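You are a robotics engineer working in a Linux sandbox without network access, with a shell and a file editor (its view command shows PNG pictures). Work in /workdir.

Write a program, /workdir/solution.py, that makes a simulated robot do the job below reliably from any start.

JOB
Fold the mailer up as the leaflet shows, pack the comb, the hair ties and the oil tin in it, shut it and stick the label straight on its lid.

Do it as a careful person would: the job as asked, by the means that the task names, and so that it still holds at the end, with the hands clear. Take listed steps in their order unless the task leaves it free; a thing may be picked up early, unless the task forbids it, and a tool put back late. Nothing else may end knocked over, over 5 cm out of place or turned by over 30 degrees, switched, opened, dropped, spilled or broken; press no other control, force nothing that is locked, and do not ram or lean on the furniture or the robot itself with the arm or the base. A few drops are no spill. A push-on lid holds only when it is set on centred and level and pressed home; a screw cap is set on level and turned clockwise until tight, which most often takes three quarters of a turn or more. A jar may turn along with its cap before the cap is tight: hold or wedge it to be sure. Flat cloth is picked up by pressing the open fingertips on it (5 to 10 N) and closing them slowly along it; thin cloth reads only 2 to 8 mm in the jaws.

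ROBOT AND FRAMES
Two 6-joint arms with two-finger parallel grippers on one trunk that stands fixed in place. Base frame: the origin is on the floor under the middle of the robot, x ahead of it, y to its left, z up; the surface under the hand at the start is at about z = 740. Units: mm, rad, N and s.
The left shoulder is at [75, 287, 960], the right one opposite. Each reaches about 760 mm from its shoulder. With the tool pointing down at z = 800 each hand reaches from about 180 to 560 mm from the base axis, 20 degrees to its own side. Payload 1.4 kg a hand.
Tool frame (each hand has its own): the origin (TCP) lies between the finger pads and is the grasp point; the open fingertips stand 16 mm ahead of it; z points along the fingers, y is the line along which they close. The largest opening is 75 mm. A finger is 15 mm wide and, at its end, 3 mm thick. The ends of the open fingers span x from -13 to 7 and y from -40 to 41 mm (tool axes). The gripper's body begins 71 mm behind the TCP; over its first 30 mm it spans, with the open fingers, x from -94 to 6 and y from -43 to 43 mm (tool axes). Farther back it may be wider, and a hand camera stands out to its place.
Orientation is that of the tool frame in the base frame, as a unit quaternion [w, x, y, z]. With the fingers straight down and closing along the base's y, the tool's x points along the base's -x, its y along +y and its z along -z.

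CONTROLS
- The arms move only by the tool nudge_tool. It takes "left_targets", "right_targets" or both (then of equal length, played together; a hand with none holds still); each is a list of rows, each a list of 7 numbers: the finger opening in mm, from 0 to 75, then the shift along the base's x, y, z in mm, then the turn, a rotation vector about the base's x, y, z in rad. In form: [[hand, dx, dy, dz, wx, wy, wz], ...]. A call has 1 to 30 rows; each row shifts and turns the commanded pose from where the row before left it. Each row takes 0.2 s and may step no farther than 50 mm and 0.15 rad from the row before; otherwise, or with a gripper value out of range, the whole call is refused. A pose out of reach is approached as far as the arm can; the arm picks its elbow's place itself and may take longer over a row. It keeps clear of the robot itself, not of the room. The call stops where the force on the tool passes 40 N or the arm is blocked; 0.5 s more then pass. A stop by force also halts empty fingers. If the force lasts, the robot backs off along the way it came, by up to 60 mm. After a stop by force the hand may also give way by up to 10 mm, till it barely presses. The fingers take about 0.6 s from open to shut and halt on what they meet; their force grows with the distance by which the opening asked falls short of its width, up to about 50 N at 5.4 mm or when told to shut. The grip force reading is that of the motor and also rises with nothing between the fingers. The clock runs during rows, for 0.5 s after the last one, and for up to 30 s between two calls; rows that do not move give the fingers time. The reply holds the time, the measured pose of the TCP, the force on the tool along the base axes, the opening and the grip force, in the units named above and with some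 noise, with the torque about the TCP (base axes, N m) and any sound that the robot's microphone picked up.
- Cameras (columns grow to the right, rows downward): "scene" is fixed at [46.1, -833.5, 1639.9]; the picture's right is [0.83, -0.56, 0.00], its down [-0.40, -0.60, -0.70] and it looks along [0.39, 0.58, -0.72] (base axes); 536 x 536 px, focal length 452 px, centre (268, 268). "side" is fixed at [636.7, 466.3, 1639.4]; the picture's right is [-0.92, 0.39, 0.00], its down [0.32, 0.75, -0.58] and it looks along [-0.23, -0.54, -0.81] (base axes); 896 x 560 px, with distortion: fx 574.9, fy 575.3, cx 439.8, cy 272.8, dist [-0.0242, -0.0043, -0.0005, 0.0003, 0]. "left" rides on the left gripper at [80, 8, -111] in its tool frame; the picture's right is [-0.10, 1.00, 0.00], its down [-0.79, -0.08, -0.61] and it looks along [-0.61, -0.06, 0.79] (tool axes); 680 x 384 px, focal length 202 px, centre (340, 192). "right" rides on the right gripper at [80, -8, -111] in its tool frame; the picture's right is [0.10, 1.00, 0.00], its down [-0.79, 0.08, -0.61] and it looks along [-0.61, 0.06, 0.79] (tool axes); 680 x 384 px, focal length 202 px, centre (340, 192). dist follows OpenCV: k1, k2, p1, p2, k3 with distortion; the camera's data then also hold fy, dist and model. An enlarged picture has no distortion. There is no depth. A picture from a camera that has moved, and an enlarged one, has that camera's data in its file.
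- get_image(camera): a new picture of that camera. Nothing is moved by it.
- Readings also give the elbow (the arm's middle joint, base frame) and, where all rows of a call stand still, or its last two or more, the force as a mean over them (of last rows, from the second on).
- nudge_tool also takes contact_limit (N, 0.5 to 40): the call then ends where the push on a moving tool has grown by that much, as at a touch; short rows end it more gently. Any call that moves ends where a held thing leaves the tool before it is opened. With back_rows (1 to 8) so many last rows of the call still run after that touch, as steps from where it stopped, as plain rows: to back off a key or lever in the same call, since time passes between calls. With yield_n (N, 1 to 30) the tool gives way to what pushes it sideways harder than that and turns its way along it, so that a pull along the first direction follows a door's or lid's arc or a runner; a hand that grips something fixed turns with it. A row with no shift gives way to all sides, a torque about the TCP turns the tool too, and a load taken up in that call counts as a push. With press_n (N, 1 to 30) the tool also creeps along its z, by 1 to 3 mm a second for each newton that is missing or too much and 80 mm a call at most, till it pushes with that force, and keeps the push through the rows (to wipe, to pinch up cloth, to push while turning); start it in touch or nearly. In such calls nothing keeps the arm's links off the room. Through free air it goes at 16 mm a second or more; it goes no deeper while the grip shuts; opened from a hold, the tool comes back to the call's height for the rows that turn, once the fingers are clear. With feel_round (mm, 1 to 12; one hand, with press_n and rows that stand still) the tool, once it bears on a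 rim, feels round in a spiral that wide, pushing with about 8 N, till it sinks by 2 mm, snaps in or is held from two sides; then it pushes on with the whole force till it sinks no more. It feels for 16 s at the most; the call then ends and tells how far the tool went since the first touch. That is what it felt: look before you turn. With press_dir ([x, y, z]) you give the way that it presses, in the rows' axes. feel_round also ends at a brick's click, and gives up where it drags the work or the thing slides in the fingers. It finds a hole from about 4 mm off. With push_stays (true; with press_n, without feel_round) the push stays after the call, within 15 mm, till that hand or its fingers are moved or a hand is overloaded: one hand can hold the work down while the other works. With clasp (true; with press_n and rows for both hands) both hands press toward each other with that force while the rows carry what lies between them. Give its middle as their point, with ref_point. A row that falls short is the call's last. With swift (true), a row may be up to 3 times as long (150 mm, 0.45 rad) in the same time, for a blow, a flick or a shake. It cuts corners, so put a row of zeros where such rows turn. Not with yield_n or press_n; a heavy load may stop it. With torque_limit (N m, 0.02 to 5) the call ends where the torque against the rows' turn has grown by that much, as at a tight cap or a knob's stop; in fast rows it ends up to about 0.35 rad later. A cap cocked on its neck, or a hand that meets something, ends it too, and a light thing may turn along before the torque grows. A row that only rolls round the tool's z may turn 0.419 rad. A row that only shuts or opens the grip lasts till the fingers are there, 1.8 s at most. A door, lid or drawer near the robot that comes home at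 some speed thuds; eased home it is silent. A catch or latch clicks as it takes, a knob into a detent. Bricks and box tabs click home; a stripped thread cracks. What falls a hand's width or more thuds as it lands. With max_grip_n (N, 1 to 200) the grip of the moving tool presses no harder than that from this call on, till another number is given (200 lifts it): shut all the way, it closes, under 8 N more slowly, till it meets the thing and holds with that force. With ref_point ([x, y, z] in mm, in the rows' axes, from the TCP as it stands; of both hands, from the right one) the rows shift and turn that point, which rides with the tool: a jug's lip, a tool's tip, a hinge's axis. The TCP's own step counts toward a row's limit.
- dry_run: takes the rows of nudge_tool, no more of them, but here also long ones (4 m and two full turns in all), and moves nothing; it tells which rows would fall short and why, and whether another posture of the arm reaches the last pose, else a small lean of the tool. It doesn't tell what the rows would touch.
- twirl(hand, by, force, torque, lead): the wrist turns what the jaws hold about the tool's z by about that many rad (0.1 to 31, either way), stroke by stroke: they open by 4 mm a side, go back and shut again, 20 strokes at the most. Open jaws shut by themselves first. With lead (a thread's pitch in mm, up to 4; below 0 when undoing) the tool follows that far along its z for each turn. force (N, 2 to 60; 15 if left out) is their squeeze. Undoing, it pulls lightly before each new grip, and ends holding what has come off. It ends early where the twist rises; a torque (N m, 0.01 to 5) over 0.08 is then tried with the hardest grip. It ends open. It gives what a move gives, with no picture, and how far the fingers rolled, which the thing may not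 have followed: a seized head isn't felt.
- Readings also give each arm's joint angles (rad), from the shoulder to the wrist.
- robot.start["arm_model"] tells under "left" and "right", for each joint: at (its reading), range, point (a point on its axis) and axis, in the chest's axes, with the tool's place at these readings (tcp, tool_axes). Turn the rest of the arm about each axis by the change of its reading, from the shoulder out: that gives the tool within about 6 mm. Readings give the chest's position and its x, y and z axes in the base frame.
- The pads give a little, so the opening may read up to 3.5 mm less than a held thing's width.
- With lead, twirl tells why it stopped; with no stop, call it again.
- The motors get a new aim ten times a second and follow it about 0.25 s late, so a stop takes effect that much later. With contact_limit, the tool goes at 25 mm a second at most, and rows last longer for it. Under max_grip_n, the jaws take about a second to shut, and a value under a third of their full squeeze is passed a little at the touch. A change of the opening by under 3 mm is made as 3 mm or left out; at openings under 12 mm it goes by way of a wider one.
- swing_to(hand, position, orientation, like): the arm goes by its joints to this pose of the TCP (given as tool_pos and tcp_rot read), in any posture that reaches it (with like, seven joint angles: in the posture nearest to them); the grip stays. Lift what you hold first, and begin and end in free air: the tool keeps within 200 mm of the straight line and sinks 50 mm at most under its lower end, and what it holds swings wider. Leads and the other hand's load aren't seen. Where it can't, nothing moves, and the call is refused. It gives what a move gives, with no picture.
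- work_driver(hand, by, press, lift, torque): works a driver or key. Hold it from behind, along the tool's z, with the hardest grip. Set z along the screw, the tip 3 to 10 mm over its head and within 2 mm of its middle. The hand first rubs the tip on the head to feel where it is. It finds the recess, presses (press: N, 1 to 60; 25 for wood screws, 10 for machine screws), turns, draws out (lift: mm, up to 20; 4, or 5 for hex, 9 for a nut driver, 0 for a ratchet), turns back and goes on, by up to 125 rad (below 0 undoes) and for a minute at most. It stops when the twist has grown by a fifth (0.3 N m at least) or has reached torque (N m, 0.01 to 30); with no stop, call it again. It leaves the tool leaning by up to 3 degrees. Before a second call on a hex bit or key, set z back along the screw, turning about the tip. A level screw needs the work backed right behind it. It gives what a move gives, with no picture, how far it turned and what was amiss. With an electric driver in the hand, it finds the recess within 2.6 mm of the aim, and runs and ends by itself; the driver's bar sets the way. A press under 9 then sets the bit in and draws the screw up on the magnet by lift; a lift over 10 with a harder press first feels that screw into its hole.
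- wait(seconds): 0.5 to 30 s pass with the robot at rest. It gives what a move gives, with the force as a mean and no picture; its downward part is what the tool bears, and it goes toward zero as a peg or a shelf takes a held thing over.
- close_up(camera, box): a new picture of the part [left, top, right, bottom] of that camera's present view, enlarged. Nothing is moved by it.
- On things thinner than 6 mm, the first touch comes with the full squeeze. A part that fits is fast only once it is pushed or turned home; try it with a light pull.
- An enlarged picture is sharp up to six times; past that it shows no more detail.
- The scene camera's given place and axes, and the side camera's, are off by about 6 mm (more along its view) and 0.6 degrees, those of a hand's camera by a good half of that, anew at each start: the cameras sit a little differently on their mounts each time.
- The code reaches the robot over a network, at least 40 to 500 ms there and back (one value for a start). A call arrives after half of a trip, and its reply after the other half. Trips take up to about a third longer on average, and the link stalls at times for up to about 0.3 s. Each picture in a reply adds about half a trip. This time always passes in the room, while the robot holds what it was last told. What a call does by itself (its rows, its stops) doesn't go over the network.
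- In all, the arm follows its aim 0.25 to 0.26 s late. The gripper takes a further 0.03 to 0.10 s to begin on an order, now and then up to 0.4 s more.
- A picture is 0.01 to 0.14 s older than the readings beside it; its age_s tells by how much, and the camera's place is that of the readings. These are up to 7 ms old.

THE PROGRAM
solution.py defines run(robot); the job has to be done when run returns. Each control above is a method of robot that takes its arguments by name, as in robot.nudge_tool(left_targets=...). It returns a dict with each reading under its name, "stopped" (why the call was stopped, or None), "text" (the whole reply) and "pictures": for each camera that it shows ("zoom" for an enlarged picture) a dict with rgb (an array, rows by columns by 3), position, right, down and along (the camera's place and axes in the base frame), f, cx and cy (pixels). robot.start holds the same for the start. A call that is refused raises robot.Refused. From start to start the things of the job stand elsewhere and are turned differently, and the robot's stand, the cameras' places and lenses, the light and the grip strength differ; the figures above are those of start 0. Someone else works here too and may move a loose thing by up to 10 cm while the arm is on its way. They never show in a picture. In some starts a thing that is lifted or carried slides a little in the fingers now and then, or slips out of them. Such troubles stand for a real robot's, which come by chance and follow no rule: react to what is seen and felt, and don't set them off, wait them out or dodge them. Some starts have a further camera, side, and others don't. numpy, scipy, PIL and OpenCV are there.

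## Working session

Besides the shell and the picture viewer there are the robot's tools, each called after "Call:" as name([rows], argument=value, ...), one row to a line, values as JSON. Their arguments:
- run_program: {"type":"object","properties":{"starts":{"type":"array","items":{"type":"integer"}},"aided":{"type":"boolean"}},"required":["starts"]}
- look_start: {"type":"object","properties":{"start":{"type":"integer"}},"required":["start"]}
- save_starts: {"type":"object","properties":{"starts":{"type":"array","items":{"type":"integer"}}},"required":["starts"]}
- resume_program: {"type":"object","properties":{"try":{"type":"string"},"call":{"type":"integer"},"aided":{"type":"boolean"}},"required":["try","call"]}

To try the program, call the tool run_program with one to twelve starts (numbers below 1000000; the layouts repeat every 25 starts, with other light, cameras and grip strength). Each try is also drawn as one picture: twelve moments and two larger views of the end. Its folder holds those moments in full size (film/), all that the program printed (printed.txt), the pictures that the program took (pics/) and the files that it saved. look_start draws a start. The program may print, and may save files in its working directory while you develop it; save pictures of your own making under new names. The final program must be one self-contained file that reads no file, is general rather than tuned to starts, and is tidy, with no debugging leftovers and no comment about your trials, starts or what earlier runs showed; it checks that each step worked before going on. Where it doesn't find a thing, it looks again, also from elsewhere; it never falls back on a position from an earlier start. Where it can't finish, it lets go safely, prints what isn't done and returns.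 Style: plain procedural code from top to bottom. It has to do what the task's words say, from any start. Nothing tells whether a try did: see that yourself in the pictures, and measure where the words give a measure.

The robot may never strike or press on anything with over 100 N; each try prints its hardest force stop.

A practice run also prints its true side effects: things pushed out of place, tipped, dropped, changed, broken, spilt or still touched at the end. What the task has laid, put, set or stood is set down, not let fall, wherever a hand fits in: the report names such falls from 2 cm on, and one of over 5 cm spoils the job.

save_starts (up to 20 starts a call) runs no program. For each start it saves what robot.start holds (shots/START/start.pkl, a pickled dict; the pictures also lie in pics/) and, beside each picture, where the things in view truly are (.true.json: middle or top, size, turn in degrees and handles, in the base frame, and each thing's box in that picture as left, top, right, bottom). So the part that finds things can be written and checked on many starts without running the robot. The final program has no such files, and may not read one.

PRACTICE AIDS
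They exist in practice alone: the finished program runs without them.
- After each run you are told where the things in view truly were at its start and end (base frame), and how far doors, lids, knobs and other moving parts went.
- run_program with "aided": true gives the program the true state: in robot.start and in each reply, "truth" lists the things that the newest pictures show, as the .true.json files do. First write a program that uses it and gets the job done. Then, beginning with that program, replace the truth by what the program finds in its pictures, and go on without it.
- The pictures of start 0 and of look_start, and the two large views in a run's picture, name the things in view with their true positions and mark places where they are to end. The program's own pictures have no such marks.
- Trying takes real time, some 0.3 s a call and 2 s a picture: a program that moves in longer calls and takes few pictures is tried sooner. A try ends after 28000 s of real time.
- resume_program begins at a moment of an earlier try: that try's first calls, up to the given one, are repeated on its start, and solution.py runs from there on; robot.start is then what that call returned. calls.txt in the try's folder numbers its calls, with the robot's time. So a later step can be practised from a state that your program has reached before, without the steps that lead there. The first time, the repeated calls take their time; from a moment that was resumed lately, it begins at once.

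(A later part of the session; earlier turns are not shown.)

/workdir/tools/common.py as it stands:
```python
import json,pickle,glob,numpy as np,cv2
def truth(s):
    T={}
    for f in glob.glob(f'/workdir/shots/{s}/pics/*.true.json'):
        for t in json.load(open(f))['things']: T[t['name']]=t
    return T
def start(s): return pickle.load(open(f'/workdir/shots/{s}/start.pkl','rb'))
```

```bash
cd /workdir && for s in 514 518 527 534 546; do echo == $s; grep -B2 -A2 "passed its limit" runs/093_start$s/out.txt | cut -c1-200; done; grep -H "route" runs/093*/out.txt | cut -c1-160; grep -H " IN \|PACKED" runs/093*/out.txt | cut -c14-90 | paste - - | head -40
```

```text
== 514
177/270 lifted -3,-85,0 e -3,1,-3 F 0,0,22 w 64.8 10.3 B 1,-3,0 
178/276 grip -2,-85,0 e -2,1,-3 F 0,-1,18 w 64.8 9.6 B 1,-3,0 fw=2
179/282 STOPPED stopped in row 28 (left hand): the force on the tool passed its limit at 40 N (the reading
180/285 rolled -1,-76,15 e -1,8,-6 F -2,0,19 w 43.3 0.1 B 1,-2,0 fw=12
187/298 LOOK10 scrilesi r8 n681 s0.94 b1.1 mv [ 0 -3  0] err [-1  0  0] front 12(0)/12
== 518
197/250 LOOK12 scrilesi r8 n839 s0.94 b1.1 mv [0 0 0] err [0 1 0] 
203/260 LOOK13 scrilesi r8 n669 s0.94 b1.2 mv [0 0 0] err [0 1 0] 
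208/270 STOPPED stopped in row 3 (left hand): the force on the tool passed its limit at 40 N (the readings
209/271 closed -1,-88,-2 e -1,-4,-3 F -3,5,22 w 66.3 0.0 B 0,-2,0 
210/273 closed -1,-90,-2 e -1,-4,-3 F -2,4,20 w 63.4 1.2 B 0,-2,0 
== 527
217/312 LOOK15 scrilesi r8 n626 s0.90 b1.3 mv [0 0 0] err [ 0  1 -1] 
221/312 LOOK16 scrilesi r8 n621 s0.91 b1.3 mv [0 0 0] err [ 0  1 -1] 
228/328 STOPPED stopped in row 3 (left hand): the force on the tool passed its limit at 40 N (the readings
229/330 closed 1,-91,-1 e 1,-7,-1 F -3,1,22 w 66.8 1.4 B 0,0,1 fw=14
230/332 closed 1,-92,-1 e 1,-6,-2 F -5,2,22 w 65.2 12.5 B 0,0,1 fw=14
== 534
348/403 lifted -1,-87,-2 e -1,-1,-5 F 3,-1,19 w 64.7 6.4 B 0,-3,0 
349/409 grip -1,-88,-2 e -1,-2,-5 F 3,-1,20 w 64.2 14.3 B 0,-3,0 
350/414 STOPPED stopped in row 25 (left hand): the force on the tool passed its limit at 40 N (the reading
351/418 rolled 1,-76,13 e 1,7,-8 F -2,-1,20 w 43.3 0.1 B 1,-2,0 fw=10
358/430 LOOK27 scrilesi r8 n682 s0.90 b0.9 mv [ 0 -3  0] err [-1 -1  0] front 9(0)/10
362/430 LOOK28 scrilesi r8 n681 s0.89 b0.9 mv [0 0 0] err [-1 -1  0] 
366/430 LOOK29 scrilesi r8 n681 s0.89 b0.9 mv [0 0 0] err [-1 -1  0] 
373/443 STOPPED stopped in row 3 (left hand): the force on the tool passed its limit at 40 N (the readings
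374/445 closed 0,-89,-3 e 0,-4,-4 F -2,3,26 w 66.7 1.0 B 1,-1,0 fw=4
375/446 closed 0,-90,-3 e 0,-4,-4 F 0,3,26 w 63.4 4.1 B 1,-1,0 fw=4
== 546
230/305 LOOK15 scrilesi r8 n598 s0.92 b1.0 mv [0 0 0] err [-1  1  0] 
235/310 LOOK16 scrilesi r8 n589 s0.92 b1.0 mv [0 0 0] err [0 1 0] 
239/318 STOPPED stopped in row 3 (left hand): the force on the tool passed its limit at 40 N (the readings
240/320 closed -2,-91,-1 e -2,-6,-1 F 1,2,21 w 67.0 2.1 B 1,0,0 fw=12
241/321 closed -2,-91,-1 e -2,-6,-1 F 2,2,22 w 64.5 7.8 B 0,0,0 fw=12
runs/093_start538/out.txt:377/616 route right 5.8 [125.7 -31.5] ['fold_ears', 'sweep_ear']
runs/093_start538/out.txt:492/868 route left 3.0 [150.9  13.5] ['fold_ears', 'sweep_ear']
runs/093_start546/out.txt:388/582 route right 4.2 [ 88.1 -21.2] ['fold_ears', 'sweep_ear']
runs/093_start546/out.txt:751/1265 route right 3.1 [ 12.9 -34. ] ['shut', 'pin']
runs/093_start546/out.txt:798/1372 route right 3.1 [-34.   88.1] ['shut', 'withdraw']
t514/out.txt:566/1069 PACKED comb 67.625084	t514/out.txt:566/1069 IN comb [ -2  37 180] 751.0 0
t514/out.txt:588/1114 PACKED hair ties 90.13238	t514/out.txt:588/1114 IN hair ties [ 29 -15 180] 751.0 0
t514/out.txt:616/1164 PACKED oil tin 76.57276	t514/out.txt:616/1164 IN oil tin [-44 -16 -14] 752.0 0
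t515/out.txt:568/1039 PACKED comb 64.26093	t515/out.txt:568/1039 IN comb [ 2 38  0] 751.0 0
t515/out.txt:588/1081 PACKED hair ties 90.26313	t515/out.txt:588/1081 IN hair ties [  29  -17 -180] 751.0 0
t515/out.txt:610/1123 PACKED oil tin 75.85911	t515/out.txt:610/1123 IN oil tin [-41 -16   5] 752.0 0
t517/out.txt:648/1080 PACKED comb 74.10297	t517/out.txt:648/1080 IN comb [-1 38  0] 751.0 0
t517/out.txt:672/1130 PACKED hair ties 88.001945	t517/out.txt:672/1130 IN hair ties [ 23 -15   0] 751.0 0
t517/out.txt:696/1176 PACKED oil tin 73.29333	t517/out.txt:696/1176 IN oil tin [ -45  -15 -148] 752.0 0
t518/out.txt:600/995 PACKED comb 68.70219	t518/out.txt:600/995 IN comb [ -10   37 -180] 751.0 0
t518/out.txt:642/1068 PACKED hair ties 85.57791	t518/out.txt:642/1068 IN hair ties [ 28 -16 179] 751.0 0
t518/out.txt:665/1110 PACKED oil tin 76.637184	t518/out.txt:665/1110 IN oil tin [-41 -17 178] 752.0 0
t519/out.txt:618/1008 PACKED comb 57.65586	t519/out.txt:618/1008 IN comb [-21  34   4] 751.0 0
t519/out.txt:640/1049 PACKED hair ties 89.33507	t519/out.txt:640/1049 IN hair ties [  29  -15 -180] 751.0 0
t519/out.txt:748/1199 PACKED oil tin 79.75641	t519/out.txt:748/1199 IN oil tin [-43 -16 -10] 752.0 0
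t520/out.txt:569/950 PACKED comb 75.926796	t520/out.txt:569/950 IN comb [ 0 37  0] 751.0 0
t520/out.txt:591/992 PACKED hair ties 87.68165	t520/out.txt:591/992 IN hair ties [  27  -16 -180] 751.0 0
t520/out.txt:613/1033 PACKED oil tin 75.466606	t520/out.txt:613/1033 IN oil tin [-45 -17 149] 752.0 0
t522/out.txt:595/942 PACKED comb 67.14672	t522/out.txt:595/942 IN comb [-2 37  0] 751.0 0
t522/out.txt:620/984 PACKED hair ties 88.56955	t522/out.txt:620/984 IN hair ties [ 26 -15   0] 751.0 0
t522/out.txt:642/1023 PACKED oil tin 73.862366	t522/out.txt:642/1023 IN oil tin [-42 -16 -53] 752.0 0
t524/out.txt:595/926 PACKED comb 76.63773	t524/out.txt:595/926 IN comb [  5  37 180] 751.0 0
t524/out.txt:615/963 PACKED hair ties 89.71343	t524/out.txt:615/963 IN hair ties [ 25 -18 180] 751.0 0
t524/out.txt:640/1006 PACKED oil tin 74.93254	t524/out.txt:640/1006 IN oil tin [-41 -17 -71] 752.0 0
t527/out.txt:591/1030 PACKED comb 75.82875	t527/out.txt:591/1030 IN comb [  0  37 179] 751.0 0
t527/out.txt:615/1075 PACKED hair ties 85.00998	t527/out.txt:615/1075 IN hair ties [ 27 -14 180] 751.0 0
t527/out.txt:640/1122 PACKED oil tin 79.20803	t527/out.txt:640/1122 IN oil tin [-43 -17 122] 752.0 0
t534/out.txt:746/1104 PACKED comb 58.00328	t534/out.txt:746/1104 IN comb [-15  33   4] 751.0 0
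t534/out.txt:766/1141 PACKED hair ties 87.98752	t534/out.txt:766/1141 IN hair ties [ 30 -14   0] 751.0 0
t534/out.txt:787/1180 PACKED oil tin 75.15833	t534/out.txt:787/1180 IN oil tin [-45 -17 -81] 752.0 0
t538/out.txt:601/1075 PACKED comb 65.16508	t538/out.txt:601/1075 IN comb [-8 38  0] 751.0 0
t538/out.txt:620/1115 PACKED hair ties 89.05837	t538/out.txt:620/1115 IN hair ties [  34  -14 -179] 751.0 0
t538/out.txt:643/1160 PACKED oil tin 75.63621	t538/out.txt:643/1160 IN oil tin [ -47  -17 -106] 752.0 0
t546/out.txt:608/986 PACKED comb 77.54625	t546/out.txt:608/986 IN comb [  0  37 180] 751.0 0
t546/out.txt:629/1025 PACKED hair ties 88.71181	t546/out.txt:629/1025 IN hair ties [ 30 -16   0] 751.0 0
t546/out.txt:648/1060 PACKED oil tin 72.589806	t546/out.txt:648/1060 IN oil tin [-46 -15 -81] 752.0 0
```

```bash
cd /workdir && sed -n '/^880\//,/MARK laying/p' runs/093_start519/out.txt | cut -c1-220; grep -H "home l" runs/09[0-3]*/out.txt | sed 's/.*start//; s/out.txt//' | cut -c1-170
```

```text
880/1464 shut 82 95 l [ -3 -49  75] e [2 7 4] F [1 0 5] w 65.0 o [ 1 -4 -7] B [0 1 0] fw=90 llw=91 lid=77 rlw=101 tf=100
883/1479 home l [ -9 -53  48] e [-4  6 -4] F [ 3  0 11] w 72.5 o [ 3 -1 -3] B [0 1 0] fw=89 llw=91 lid=89 rlw=95 tf=91
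891/1491 LOOK75 scrilesi r8 n872 s0.88 b0.9 mv [-1 -1  0] err [ 0 -1  0] lid 85(0)/85
901/1514 LOOK76 scrilesi r8 n958 s0.86 b0.9 mv [0 0 0] err [ 0 -1  0] lid 86(0)/86
911/1537 LOOK77 scrilesi r8 n953 s0.86 b0.9 mv [0 0 0] err [ 0 -1  0] lid 86(0)/86
918/1561 RESYNC 8.0
924/1563 LOOK78 scrilesi r8 n984 s0.85 b0.9 mv [0 0 0] err [ 0 -1  0] lid 90(0)/91
924/1563 MARK laying the label cpu 61 23:28:23
501/:737/1194 home l [-11 -54  44] e [-6  5 -9] F [ 3  1 10] w 72.4 o [3 3 3] B [ 0  0 -1] fw=89 llw=94 lid=91 rlw=95 tf=88
503/:809/1689 home l [ -9 -55  46] e [-4  3 -6] F [2 0 9] w 72.2 o [1 0 1] B [-1 -1  0] fw=89 llw=95 lid=91 rlw=93 tf=88
504/:786/1301 home l [-10 -52  46] e [-5  6 -6] F [ 1 -1 11] w 72.2 o [ 1 -1 -3] B [-1  0 -1] fw=89 llw=95 lid=91 rlw=95 tf=88
505/:826/1340 home l [-11 -55  46] e [-6  4 -6] F [ 2  0 10] w 71.8 o [1 2 1] B [ 0 -4 -1] fw=89 llw=94 lid=91 rlw=95 tf=88
506/:737/1225 home l [-13 -51  47] e [-8  7 -6] F [2 1 9] w 71.6 o [ 3 -1  2] B [-2 -1 -1] fw=89 llw=95 lid=91 rlw=94 tf=88
516/:791/1511 home l [-15 -56  45] e [-10   2  -8] F [ 3  0 10] w 71.7 o [2 0 1] B [-5 -2  0] fw=89 llw=95 lid=91 rlw=93 tf=88
500/:752/1304 home l [-11 -54  44] e [-6  4 -8] F [ 2  0 11] w 72.5 o [ 3  1 -1] B [ 1  4 -2] fw=89 llw=97 lid=91 riw=85 rlw=94 tf=88
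507/:777/1581 home l [-15 -52  44] e [-10   6  -8] F [ 2  0 10] w 71.8 o [0 0 4] B [-1 -2  0] fw=89 liw=97 llw=91 lwt=82 lid=91 tf=88
508/:781/1282 home l [ -9 -54  47] e [-4  4 -6] F [ 2  1 11] w 71.6 o [ 2 -1 -1] B [ 3 -3  0] fw=89 liw=97 llw=92 lwt=82 lid=91 rlw=95 tf=88
509/:861/1318 home l [-10 -56  46] e [-5  3 -7] F [ 3  0 10] w 72.0 o [2 1 1] B [-2 -1  0] fw=89 llw=94 lid=91 rlw=94 tf=88
510/:767/1361 home l [ -9 -54  46] e [-4  4 -6] F [ 1  1 10] w 71.8 o [3 1 1] B [-2 -1  0] fw=89 llw=95 lid=91 rlw=94 tf=88
511/:721/1182 home l [ -8 -51  48] e [-3  8 -5] F [ 2  1 10] w 72.0 o [ 3  0 -5] B [ 3 -6  1] fw=89 llw=94 lid=91 rlw=95 tf=88
512/:773/1329 home l [-11 -54  44] e [-6  5 -9] F [ 3  0 10] w 72.3 o [ 3 -1 -1] B [-1  3  0] fw=89 llw=93 lid=91 rlw=94 tf=88
513/:743/1305 home l [ -6 -48  55] e [-1 10  3] F [ 2  0 13] w 71.5 o [ 3  0 -1] B [ 0 -1  0] fw=90 llw=95 lid=83 rlw=95 tf=96
521/:802/1349 home l [ 15 -22  97] e [20 36 44] F [-1  6 25] w 74.4 o [ 1 -1 -3] B [  6 -33   0] bw=91 llw=94 lid=22 riw=84 rlw=72 rwt=96 tf=106
523/:771/1264 home l [-11 -54  45] e [-6  4 -7] F [ 2  0 10] w 71.4 o [0 0 0] B [-2 -1 -1] fw=89 llw=95 lid=91 rlw=94 tf=88
536/:744/1314 home l [-10 -55  48] e [-5  4 -4] F [ 2  0 11] w 72.2 o [ 0  2 -2] B [-1 -4  0] fw=89 llw=94 lid=91 rlw=94 tf=88
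586/:733/1299 home l [ -6 -53  49] e [-1  5 -4] F [ 2  0 11] w 71.8 o [ 2 -2 -6] B [ 0 -6  0] fw=89 llw=93 lid=91 rlw=94 tf=88
514/:773/1505 home l [ -9 -53  47] e [-4  5 -5] F [ 1 -1 11] w 73.2 o [ 3  0 -2] B [ 2 -4  0] fw=89 liw=96 llw=95 lwt=83 lid=91 rlw=96 tf=88
515/:744/1424 home l [ -9 -54  46] e [-4  4 -6] F [ 4  0 11] w 71.6 o [3 0 0] B [ 5 -5  0] fw=89 liw=96 llw=93 lwt=83 lid=91 rlw=94 tf=89
517/:830/1466 home l [-10 -55  46] e [-5  3 -7] F [ 2  0 11] w 72.2 o [ 2  0 -5] B [ 4 -5  0] fw=89 llw=92 lwt=82 lid=91 rlw=93 tf=88
518/:798/1389 home l [-13 -55  45] e [-8  3 -8] F [ 3  2 10] w 71.6 o [3 0 2] B [-1  0  0] fw=89 llw=94 lid=91 tf=88
519/:883/1479 home l [ -9 -53  48] e [-4  6 -4] F [ 3  0 11] w 72.5 o [ 3 -1 -3] B [0 1 0] fw=89 llw=91 lid=89 rlw=95 tf=91
520/:747/1313 home l [-10 -55  46] e [-5  4 -6] F [ 2  0 10] w 71.8 o [0 1 1] B [-3  0  0] fw=89 llw=94 lwt=84 lid=91 rlw=94 tf=88
522/:777/1297 home l [-11 -54  45] e [-6  4 -7] F [ 2 -1 10] w 71.7 o [ 2  0 -1] B [-3 -4 -1] fw=89 liw=98 llw=95 lwt=81 lid=91 rlw=94 tf=88
524/:775/1276 home l [-11 -54  45] e [-6  5 -7] F [ 3 -1 11] w 72.3 o [ 0 -3 -4] B [ 2 -1  0] fw=89 llw=94 lid=91 rlw=94 tf=88
527/:783/1430 home l [-12 -52  47] e [-7  6 -5] F [ 0  0 11] w 71.6 o [0 0 3] B [-2  0  0] fw=89 llw=95 lwt=84 lid=91 rlw=94 tf=88
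534/:921/1458 home l [-10 -55  45] e [-5  4 -7] F [2 0 9] w 71.7 o [1 2 1] B [ 1 -2 -1] fw=89 llw=94 lid=91 rlw=95 tf=88
538/:787/1483 home l [-11 -52  46] e [-6  6 -7] F [ 2  0 10] w 72.1 o [ 1 -1  0] B [ 0  5 -3] fw=89 llw=99 lid=91 rlw=96 tf=88
546/:795/1363 home l [ -8 -52  47] e [-3  6 -6] F [ 0  0 11] w 72.5 o [ 3 -1 -4] B [ 2  2 -2] fw=89 llw=98 lid=91 riw=85 rlw=96 tf=88
```

```bash
cd /workdir && grep -H "LOOK.* lid [0-9]" runs/08[5-9]*/out.txt runs/09[0-3]*/out.txt | sed 's/runs.//; s/out.txt//' | awk '{printf "%s ", $1; for(i=1;i<=NF;i++) if($i=="lid") printf "%s", $(i+1); print ""}' | awk -F/ '{k=$1; split($0,a," "); v[k]=v[k]" "a[2]} END{for(k in v) print k, v[k]}' | sort | cut -c1-160
```

```text
085_start212  83(0)/91 84(0)/91 84(0)/91 85(0)/91 85(0)/91 85(0)/91 92(0)
085_start215  90(0)/91
085_start216  89(0)/91
085_start217  91(0)/91
085_start218  5(0)/-1 5(0)/-1 90(0)/91
085_start219  90(0)/91
085_start220  89(0)/91
085_start226  85(0)/91 85(0)/91 87(0)
088_start300  90(0)/91
088_start301  89(0)/91
088_start302  89(0)/91
088_start303  90(0)/91
088_start304  90(0)/91
088_start305  90(0)/91
088_start307  90(0)/91
088_start308  90(0)/91
088_start313  90(0)/91
088_start322  90(0)/91
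088_start323  90(0)/91
091_start501  89(0)/91
091_start503  90(0)/91
091_start504  90(0)/91
091_start505  90(0)/91
091_start506  90(0)/91
091_start516  90(0)
092_start500  90(0)
092_start507  90(0)/91
092_start508  90(0)/91
092_start509  90(0)/91
092_start510  90(0)/91
092_start511  90(0)/91
092_start512  90(0)/91
092_start513  81(0)/80 81(0)/81 81(0)/81 81(0)/81
092_start521  77(1)/11 90(0)/11 90(0)/10 90(0)/10 90(0)/8
092_start523  90(0)/91
092_start536  81(0)/91 90(0)/91
092_start586  90(0)/91
093_start514  90(0)/91
093_start515  90(0)/91
093_start517  90(0)/91
093_start518  90(0)/91
093_start519  85(0)/85 86(0)/86 86(0)/86 90(0)/91
093_start520  90(0)/91
093_start522  90(0)/91
093_start524  90(0)/91
093_start527  90(0)/91
093_start534  90(0)/91
093_start538  90(0)/91
093_start546  90(0)/91
```

```bash
cd /workdir && cat tools/mock.py | cut -c1-260; cat tools/sub.py; cat tools/docs.py | cut -c1-220 | head -150
```

```text
import sys,os; sys.path.insert(0,'/workdir/tools'); os.chdir('/tmp')
from common import *
exec(open('/workdir/old/devbuild.py').read())
np.set_printoptions(suppress=True,linewidth=200,precision=0)
VERB=os.environ.get('V'); W={}
PART=['tip']*10+['body']*3+['stalk']*2+['cam']+['motor']*2+['link']*7
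def fresh(): W.update(j=(99,),plat=999,arm=999,link=(999,),block=(999,))
def say(*a):
    if VERB or a[0] in('IK short','route','FAILED') or os.environ.get('S') and a[0]=='slide': print('  ',*a)
def play(tracks,rest=2,**k):
    for h,t in tracks.items():
        a=ARM[h]; Q=A([x[0] for x in t]); m=np.degrees(np.minimum(Q-a['lo'],a['hi']-Q)).min(0)
        W['j']=min(W['j'],(round(m.min()),h[0],int(m.argmin())+1)); g=k.get('max_grip_n',200); who=sys._getframe(2).f_code.co_name
        a.update(q=Q[-1],qd=Q[-1],w=t[-1][1],push=t[-1][2],pivot=t[-1][3])
        if who=='take_up' and t[-1][1]==0: S['w']=SIZES[sys._getframe(2).f_locals['name']][1]
        elif t[-1][1]>3 and h=='left': S['w']=0
        S['r'][h+'_finger_force']=10; S['r'][h+'_width']=max(t[-1][1],50 if g==13 else 2.5,S.get('w',0)*(h=='left')); S['time']+=0.2*(len(t)+rest)/len(tracks)+.7
        ld=a['load']; a['load']=[]; C,r=spheres(h,Q,a['w']); a['load']=ld; o=OTHER[h]; D,s=spheres(o,ARM[o]['q'][None],ARM[o]['w'])
        W['plat']=min(W['plat'],(distance(C,[PLATFORM])-r).min())
        if len(tracks)==1: W['arm']=min(W['arm'],((np.linalg.norm(C[:,:,None]-D[0],axis=-1)-s).min(-1)-r).min())
        for n,b in [(n,(S['B']@panel_frame(n,S['bends']),(*p[3].min(0),0),(*p[3].max(0),3))) for n,p in PANELS.items()]+[('table',(np.eye(4),(-999,-999,0),(1999,999,740)))]:
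            d=(distance(C,[b])-r)[:,10:].min(0); W['link']=min(W['link'],(round(d.min()),h[0],PART[10+d.argmin()],nm(n)))
        for n,b in zip(('feeder','label','leaflet'),S['blocks']):
            d=(distance(C,[b])-r).min(0); W['block']=min(W['block'],(round(d.min()),h[0],PART[d.argmin()],n))
    return True
def rep(tag,h,*a):
    who=sys._getframe(1).f_code.co_name
    if VERB or W['j'][0]<2 or W['plat']<24 or W['arm']<8 or W['block'][0]<10 and 'label' not in who or W['link'][0]<int(os.environ.get('L',-99)):
        print('  %-22s'%(who+':'+tag),h[0],np.degrees(ARM[h]['q']) if VERB else '','j%s plat %d arm %d link %s block %s'%(W['j'],W['plat'],W['arm'],W['link'],W['block']))
    fresh()
GOOD={('front',18):24,('front',48):54,('front',80):88,('back',35):42,('back',78):84,('flap',45):50,('lid',78):91,('flap',80):88}
def look(expected={},free=(),reach=8):
    for n,(g,_) in expected.items():
        k=n if isinstance(n,str) else n[0]; S['bends'][n]=GOOD.get((k,g),{('wing',45):56,('wing',90):101,('outer',70):90,('outer',85):90}.get((k,g),g))
    S['time']+=1.3; return S['B']
def find(name,near=None,free=()): return near if near is not None else S['goods'][name]
_drag=drag
def drag(h,B1,down=0):
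    if os.environ.get('S'): print('  drag',h,B1[:2,3],round(heading(B1[:3,0])))
    _drag(h,B1,down)
def hold(s): S['time']+=s
def trim(*a,**k): pass
def mark(*a): pass
def label_truth(*a): pass
def snaps(*a): return []
def see_label(F): return np.zeros(3),0
def label_roll(F,free): return float(os.environ.get('ROLL',0))*(S.setdefault('rolls',[]).append(1) or len(S['rolls'])==1)
def fold_sides(): S['bends'].update({(n,s):0 for s in (1,-1) for n in ('outer',)}); fold_side('right'); fold_side('left')
def stick_label(): lay_label(); press_label()
def to_end(): S['B']=station(393,-30,-55); S['bends']={**UP,'lid':90,'flap':90,**side_bends(1,90,90,90),**side_bends(-1,90,90,90),**{(n,s):90 for n in ('wing','front ear','back ear') for s in (1,-1)}}
def goods_truth(*a): pass
def packed(n): return True
def rp(tag,h): rep(tag,h)
_ps=press_side
def press_side(h,y): _ps(h,y); S['clicks']+=2
def init(s):
    class R: start=globals()['start'](s); Refused=KeyError
    S.clear(); setup(R); t=truth(s); P=lambda n:station(*t[n]['centre'][:2],t[n]['yaw']); S['B']=P('mailer'); S['time']=0
    for h in HANDS: q,e=solve(h,REST[h]['G']); ARM[h].update(q=q,qd=q)
    S['edge']={11:station(370,0,45),23:station(277,0,0)}.get(s%25,station(200,0,0)); S['goods']={n:P(n) for n in GOODS}; find_feeder(P('label')); fresh()
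if __name__=='__main__':
    names=sys.argv[1].split(';' if ';' in sys.argv[1] else ',')
    for s in map(int,sys.argv[2:]):
        init(s); t0=time.process_time(); print('layout',s)
        try:
            for n in names: eval(n if '(' in n else n+'()')
        except RuntimeError as e: print('  FAILED',e,[f.name for f in traceback.extract_tb(e.__traceback__)][1:])
        if VERB or os.environ.get('S'): print('  cpu %.0f time %.0f'%(time.process_time()-t0,S['time']),[np.r_[F[:2,3],heading(F[:3,0])] for F in S['goods'].values()])
def sub(f,a,b):
    f='/workdir/'+f; s=open(f).read(); assert s.count(a)==1,(f,s.count(a),a); open(f,'w').write(s.replace(a,b))
HEAD='''Folds the mailer, packs the comb, the hair ties and the oil tin, shuts it and sticks the label on its lid.

The arms and cameras are first measured in on the flat blank. From then on a model of the card is fitted to the
pictures before and after each fold, and a fold that has not taken is done again.

Lengths are in mm, forces in N, angles in degrees (joint angles in rad). Frames are 4 x 4 matrices.
B is the mailer's frame: on the table under the middle of its base, y toward the lid, x to its right side.
F is another frame, often B mirrored so that one routine serves both sides. G is a pose of the tool.
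h is a hand ('left' or 'right'), q its joint angles and w its opening.
'''
SECTIONS=dict(kin='Geometry and the arm model',box='The shape of the mailer',mot='Moving the arms',vis='Finding card in pictures',cal='Measuring the arms in',goods='Finding the goods and the label in pictures',see='Looki
RENAME=dict(A='vec',T='frame',S='KNOWN',J='JOINTS',pt='placed',cam_T='camera_frame',qmat='quaternion_matrix',rot='rotation',rvec='rotation_vector',jac='jacobian',fk='forward',ik='inverse',true_fk='true_forward',true_ik='
DOC=dict(A='An array of floats, from numbers or from one sequence.',rot='The matrix of a rotation vector.',rvec='The rotation vector of a matrix.',qmat='The matrix of a quaternion [w, x, y, z].',unit='The direction of a 
T='A frame with the axes R and the origin p.',Rz='A turn about z.',Ry='A turn about y.',Rx='A turn about x.',make_arm="One arm's joints and tool, as the robot describes them.",twists="The joints' twists, as 4 x 4 matrice
jac="The tool's pose and how it changes with each joint.",ik='Joint angles near q that bring the tool to G, and what is left of the miss.',pose="The tool's pose as a reply reads it.",
quad="A rectangle's outline.",symmetric='An outline made from its right half.',panel_frame="A panel's frame in the mailer's, at these bends.",panel_frames="All panels' frames, with the mailer at B.",
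hangs_on='Whether a panel is the other one or lies beyond it.',panel_at="The numbers of the panels at these points of the flat blank; -1 off the card.",
setup="Starts from the robot's first readings, with nothing known of the room.",true_fk='Where the tool truly is at these joint readings.',true_ik='The joint readings at which the tool is truly at G, and what is left of 
mount="The hand camera's true place on the tool.",here='Where the tool is.',aim='Where the tool is meant to be.',pt="Points given in the frame M, as they lie outside it.",mix='A pose part of the way between two, with the
gap='How far apart two poses are, in mm and rad.',take="Takes in a reply's readings and sounds.",hold='Lets time pass, so that a crease takes its set.',width='The measured opening.',insist='Gives the step up unless this 
state="What a hand was last told: joints, opening, push and that push's point.",joint_line='Small steps along straight lines through these joint angles.',grip='Opens or shuts a hand where it is. Gives the measured openin
tool="The tool's axes when it points along z with its camera toward x.",toward='The level direction of this azimuth.',shifted='A waypoint moved by a vector, without its push.',rise='Takes hands straight up.',lift_off='Ea
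mirror='The frame with its x reversed if s is -1.',station='A frame on the table.',between='A frame on the table part of the way between two.',withdraw='Takes hands back to where they are out of the way.',
cam_T="The camera's pose that comes with a picture.",rays='The directions in which these pixels look.',sample="An image's values at these pixels.",disc='A round mask.',lens="A picture's focal length, centre and size, wit
nudged='A frame shifted and turned on the table.',search_bend='The bend of one panel that the pictures bear out best.',spread_of='How far x, y and yaw may be from what was expected.',heading='The azimuth of a vector.',
snaps='The pictures of all cameras, or of the named ones, that have these points in view.',radial="The azimuth of a frame as seen from an arm's foot.",round_thing='The waypoint with the fingers on either side of a thing 
holds_thing="Whether the left hand's opening is this thing's breadth.",parked='Whether a thing lies out of the way and within reach.',park='Puts one thing aside.',on_blank='The waypoint with a fingertip over this point o
leave_wall='Lets go of the front wall.',tipped='The frame tipped up about a line of the table, so far from its middle.',side_bends="The bends of one side's three panels.",in_mailer="Whether a frame lies within the mailer
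on_side='The waypoint with a fingertip on the top of the right side.',label_place="The label's frame when it lies on the lid.",side_panels="The panels that make up one hand's side.")
NOTE=dict(DOWN='The tool pointing straight down.',J='The six of the seven joint readings that move.',PANELS='The blank, as a tree of flat panels.',
HANDS='The hands, and the side of the mailer (the sign of x) on which each works.',TABLE="The table's height.",TIP='The fingertips, in the tool frame.',
BIAS="For each joint: how far it sags, its backlash, and its stiffness in N mm per rad.",ARM='The state of each arm, and all that has been seen and heard so far.',PLATFORM="The robot's own stand, as a block.",WORLD="The 
REST='Where the hands wait.',SIZES='Length, breadth and height of the goods; for the label, the height at which the feeder offers it.',VIEWS='Poses from which the left camera sees the blank: yaw, pitch, roll, x, y, z.',
GOODS="For each thing: the x at which it waits, its place in the mailer, and the hand's roll as it is set down.",TILTS='Tilts of the hand for taking a thing, best first.',HOLDS='Points of the blank on which a fingertip c
CREASE="A crease's torque, in N mm per mm of its length and per degree.",BEHIND="The hand behind the back wall: the wall's bend, azimuth, tilt and the camera's dip.",
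EARS="For each ear: where the mailer stands, the fingertip's place on the ear, and the hand's azimuth, tilt and roll at each bend.",ROLL_AT='Where the mailer stands while a side is rolled.',
CURL="Rolling a side: the outer wall's bend, the bend beyond it, the hand's tilt and its opening.",UP='Both walls upright.',STEPS='The steps in their order: name, routine, its arguments, and the panels that it bends.')
```

```bash
cd /workdir && cat dev/see.py
```

```text
def camera_pose(name):
    """Where a camera is now, as far as is known."""
    return here(name)@mount(name) if name in HANDS else S['fixes'].get(name,np.eye(4))@S['lenses'][name]['C']
def snap(name,points=None,margin=0):
    """One camera's picture, sorted by hue: a close-up of these points, or its whole view. None if they are out of view."""
    view=dict(S['lenses'][name],C=camera_pose(name)); box=[0,0,*view['size']]
    if points is not None:
        uv,depth=project(view,(np.reshape(points,(-1,1,3))+np.vstack([np.eye(3),-np.eye(3)])*margin).reshape(-1,3))
        uv=np.clip(uv[depth>10],0,view['size'])
        if not len(uv) or np.ptp(uv,axis=0).min()<24: return None
        box=[*uv.min(0),*uv.max(0)]
    reply=S['robot'].close_up(camera=name,box=[int(v) for v in box]); p=reply['pictures']['zoom']; note(reply,name)
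    if name in HANDS: q=seen_q(name,p); C,slack=true_fk(name,q)@mount(name),(15,4)
    else: q=None; C,slack=S['fixes'].get(name,np.eye(4))@cam_T(p),(6,.6)
    return dict(develop(p,C,S['slack'].get(name,slack),arm_balls()),name=name,q=q)
def snaps(points=None,margin=0,names=None):
    return [shot for shot in (snap(name,points,margin) for name in names or S['lenses']) if shot]
def corners(B,bends):
    """The corners of all panels."""
    return np.vstack([pt(M,np.c_[p[3],0*p[3][:,0]]) for M,p in zip(panel_frames(B,bends),PANELS.values())])
def in_sight(name,frames):
    """How many of the mailer's edge points the arms leave in a camera's view."""
    view=dict(S['lenses'][name],C=camera_pose(name)); uv=contour(view,frames)[2].astype(int)
    return (covered(view,arm_balls())[uv[:,1],uv[:,0]]==0).sum()
def peer(h,point,turn):
    """Takes a free hand to where its camera looks at a point, so many degrees round from its own side."""
    back=heading(ARM[h]['pt'][0]-point)+turn
    for height in (170,220,270):
        g=way(T(tool((0,0,-1),toward(back)),point+toward(back)*(0.7*height)+(0,0,height)))
        if reachable(h,g) and room(h,solve(h,g['G'])[0][None],ARM[h]['w']).min()>25: return swing(3,**{h:g})
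def look(expected={},free=(),reach=8):
    """Finds the mailer's place and bends. Expected gives a guess and its spread for the panels that have just been bent.
    Where the pictures leave doubt it looks more widely, and then from elsewhere with the free hands."""
    bends={**S['bends'],**S['fast'],**{n:guess for n,(guess,_) in expected.items()}}; spread={n:wide for n,(_,wide) in expected.items()}
    points=np.vstack([corners(S['B'],{**bends,**{n:bends[n]+k*spread[n] for n in spread}}) for k in (-2,0,2)]); best=None
    for h,turn in [(None,0)]+[(h,turn) for turn in (0,40,-40) for h in free]:
        if h: peer(h,pt(S['B'],(0,20,30)),turn)
        names=[name for name in S['lenses'] if in_sight(name,panel_frames(S['B'],bends))>10]
        for wide in (reach,55):
            fit=locate(snaps(points,20+2*wide,names),dict(B=S['B'],bends=bends,reach=wide),{**dict.fromkeys(S['fast'],0.2),**spread}); saw(fit,spread,wide)
            sound=fit['share']>0.5 and fit['count']>40 and fit['blur']<3
            if sound and fit['share']>0.6: break
        if sound: best=fit
        if sound and all(fit['doubt'][n]<4 for n in spread): break
    insist(best or not free and (fit['share']>0.35 or fit['count']<25),'the mailer is not to be seen as it should be')
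    if best: S['B'],bends=best['B'],{n:angle*(abs(angle)>2) for n,angle in best['bends'].items()}
    S['bends']=bends
    return S['B']
def bend(name,guess,spread,*free):
    """Looks how far a panel is bent."""
    look({name:(guess,spread)},free)
    return S['bends'][name]
def find(name,near=None,free=('left',)):
    """The frame of one of the goods or of the label. It looks where the thing was, then all round, then from elsewhere."""
    F=None
    for margin in (90,190) if near is not None else ():
        F=spot(snaps(pt(near,(0,0,SIZES[name][2])),margin),name,near)
        if F is not None: return found(name,F)
    spots=((520,-330),(480,-150),(650,0)) if name=='label' else ((380,280),(600,300),(600,60),(400,480))
    for x,y in ((0,0),*spots):
        for h in free if x else (): peer(h,A(x,y,TABLE),0)
        F=spot(snaps(A(x,y,TABLE),240) if x else snaps(),name)
        if F is not None: return found(name,F)
    raise RuntimeError(f'the {name} is not to be seen')
VIEWS=((0,0,0,380,60,900),(-45,0,0,350,-30,860),(-120,0,0,390,0,840),(-90,-40,0,400,160,840),(-60,-40,0,350,30,820),(0,-30,0,420,0,830),(0,0,-40,350,0,830),(50,0,0,330,130,860))
def find_blank():
    """Finds the flat blank roughly, with cameras that are not yet measured in."""
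    for turn in (None,0,40):
        for h in HANDS if turn is not None else (): peer(h,A(400,0,TABLE),turn)
        shots=snaps(); B=search_blank(shots); fits=[]
        for shot in shots:
            place=search_place([shot],B,{},45,8); fits.append(refine([shot],place,{},{},dict(B=place,bends={},reach=20),(9,5,3)))
        fits=[fit for fit in fits if fit['count']>60 and fit['share']>0.6]
        say('blank',B[:2,3],heading(B[:3,0]),[(f['shots'][0]['name'],int(f['count']),f['B'][:2,3].round().tolist()) for f in fits])
        if fits: return min(fits,key=lambda fit:fit['blur'])['B']
    raise RuntimeError('the blank is not to be seen')
def view_blank(h):
    """Shows the blank to one hand's camera from all sides."""
    s=-SIDE[h]; middle=pt(S['B'],(0,80,0)); shots=[snap(h)]
    shift=A(np.clip((middle[0]-420)*0.6,-30,50),np.clip(middle[1]*0.5,-50,50),0)
    for yaw,pitch,roll,x,y,z in VIEWS:
        g=way(T(Rz(yaw*s)@Ry(pitch)@Rx(roll*s)@DOWN,A(x,y*s,z)+shift))
        for up in (0,25,50):
            q,miss=solve(h,shifted(g,(0,0,up))['G'])
            if miss<3 and room(h,q[None],75).min()>20: swing(4,**{h:shifted(g,(0,0,up))}); shots.append(snap(h)); break
    withdraw(h)
    return shots
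def near_edge(shots):
    """The frame of the table's near edge, with x pointing into the table: a plain straight end of wood between the robot and the blank."""
    turn,out,aside=np.meshgrid(np.arange(-60,61.,1.5),np.arange(30,330,4.),np.arange(-500,501,25.),indexing='ij')
    cos,sin=np.cos(np.radians(turn)),np.sin(np.radians(turn)); middle=S['B'][:3,3]; score=0
    points=middle+np.stack([-out*cos-aside*sin,aside*cos-out*sin,0*out],-1); ahead=points[...,:1]>PLATFORM[2][0]+30
    for shot in shots:
        uv=project(shot,points.reshape(-1,aside.shape[-1],3))[0]; images=shot['rgb'],shot['kind']<0,(shot['arms']==0)&(shot['kind']<=0)
        colour,wood,bare=(sample(image.astype('f4'),uv).reshape(*turn.shape,-1)*ahead for image in images)
        step=np.abs(np.log((colour[:,3:]+10)/(colour[:,:-3]+10))).max(-1,keepdims=True)
        score+=(np.clip(step-0.1,-0.05,0.15)*wood[:,:-3]*bare[:,3:]*bare[:,:-3]).sum((2,3))
    best=*np.unravel_index(score.argmax(),score.shape),0; say('EDGE',turn[best],middle-toward(turn[best])*(out[best]+6),float(score.max()))
    return T(Rz(turn[best]),middle-toward(turn[best])*(out[best]+6)) if score.max()>11 else WORLD
def measure_in():
    """Learns from the flat blank how the arms and the cameras truly stand, and where the table ends. Tells whether that has worked."""
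    fixed=snaps(corners(S['B'],{}),60,[name for name in S['lenses'] if name not in HANDS]); shots=view_blank('right')+view_blank('left')
    def placed(shot): return dict(shot,C=true_fk(shot['name'],shot['q'])@mount(shot['name']))
    for _ in range(2):
        views=[(shot['name'],shot['q'],*sight) for shot in shots if (sight:=sight_blank(placed(shot),S['B']))]
        if min(sum(view[0]==h for view in views) for h in HANDS)<3: return False
        S['B']=calibrate(views,S['B'])
    S['slack'].update(left=(1.5,.35),right=(1.5,.35))
    for shot in fixed:
        sight=sight_blank(shot,S['B']); name=shot['name']
        if sight: S['fixes'][name]=sight[0]@np.linalg.inv(shot['C'])@S['fixes'].get(name,np.eye(4)); S['slack'][name]=(.4,.04); shot['C']=sight[0]
    S['edge']=near_edge(fixed+[placed(shot) for shot in shots]); before=S['B']; tie_truth(len(views))
    return offset(before,look(free=HANDS))[0]<5
def find_feeder(near=None):
    """Finds the label, and marks the feeder and the leaflet behind it as places to keep away from."""
    L=S['label']=find('label',near,('right',)); square=T(S['edge'][:3,:3],L[:3,3])
    S['blocks']=[(L,(-62,-18,0),(62,104,78)),(L,(-30,-40,72),(30,0,78)),(square,(165,-600,0),(700,220,330))]
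def survey():
    """Finds the blank, the label and the goods, and measures the robot in."""
    withdraw(*HANDS); S['B']=find_blank(); find_feeder(); withdraw(*HANDS)
    if not measure_in():
        S['slack'].clear(); S['B']=find_blank(); withdraw(*HANDS); insist(measure_in(),'the cameras do not agree')
    withdraw(*HANDS); find_feeder(S['label']); withdraw('right')
    for name in GOODS: S['goods'][name]=find(name)
```

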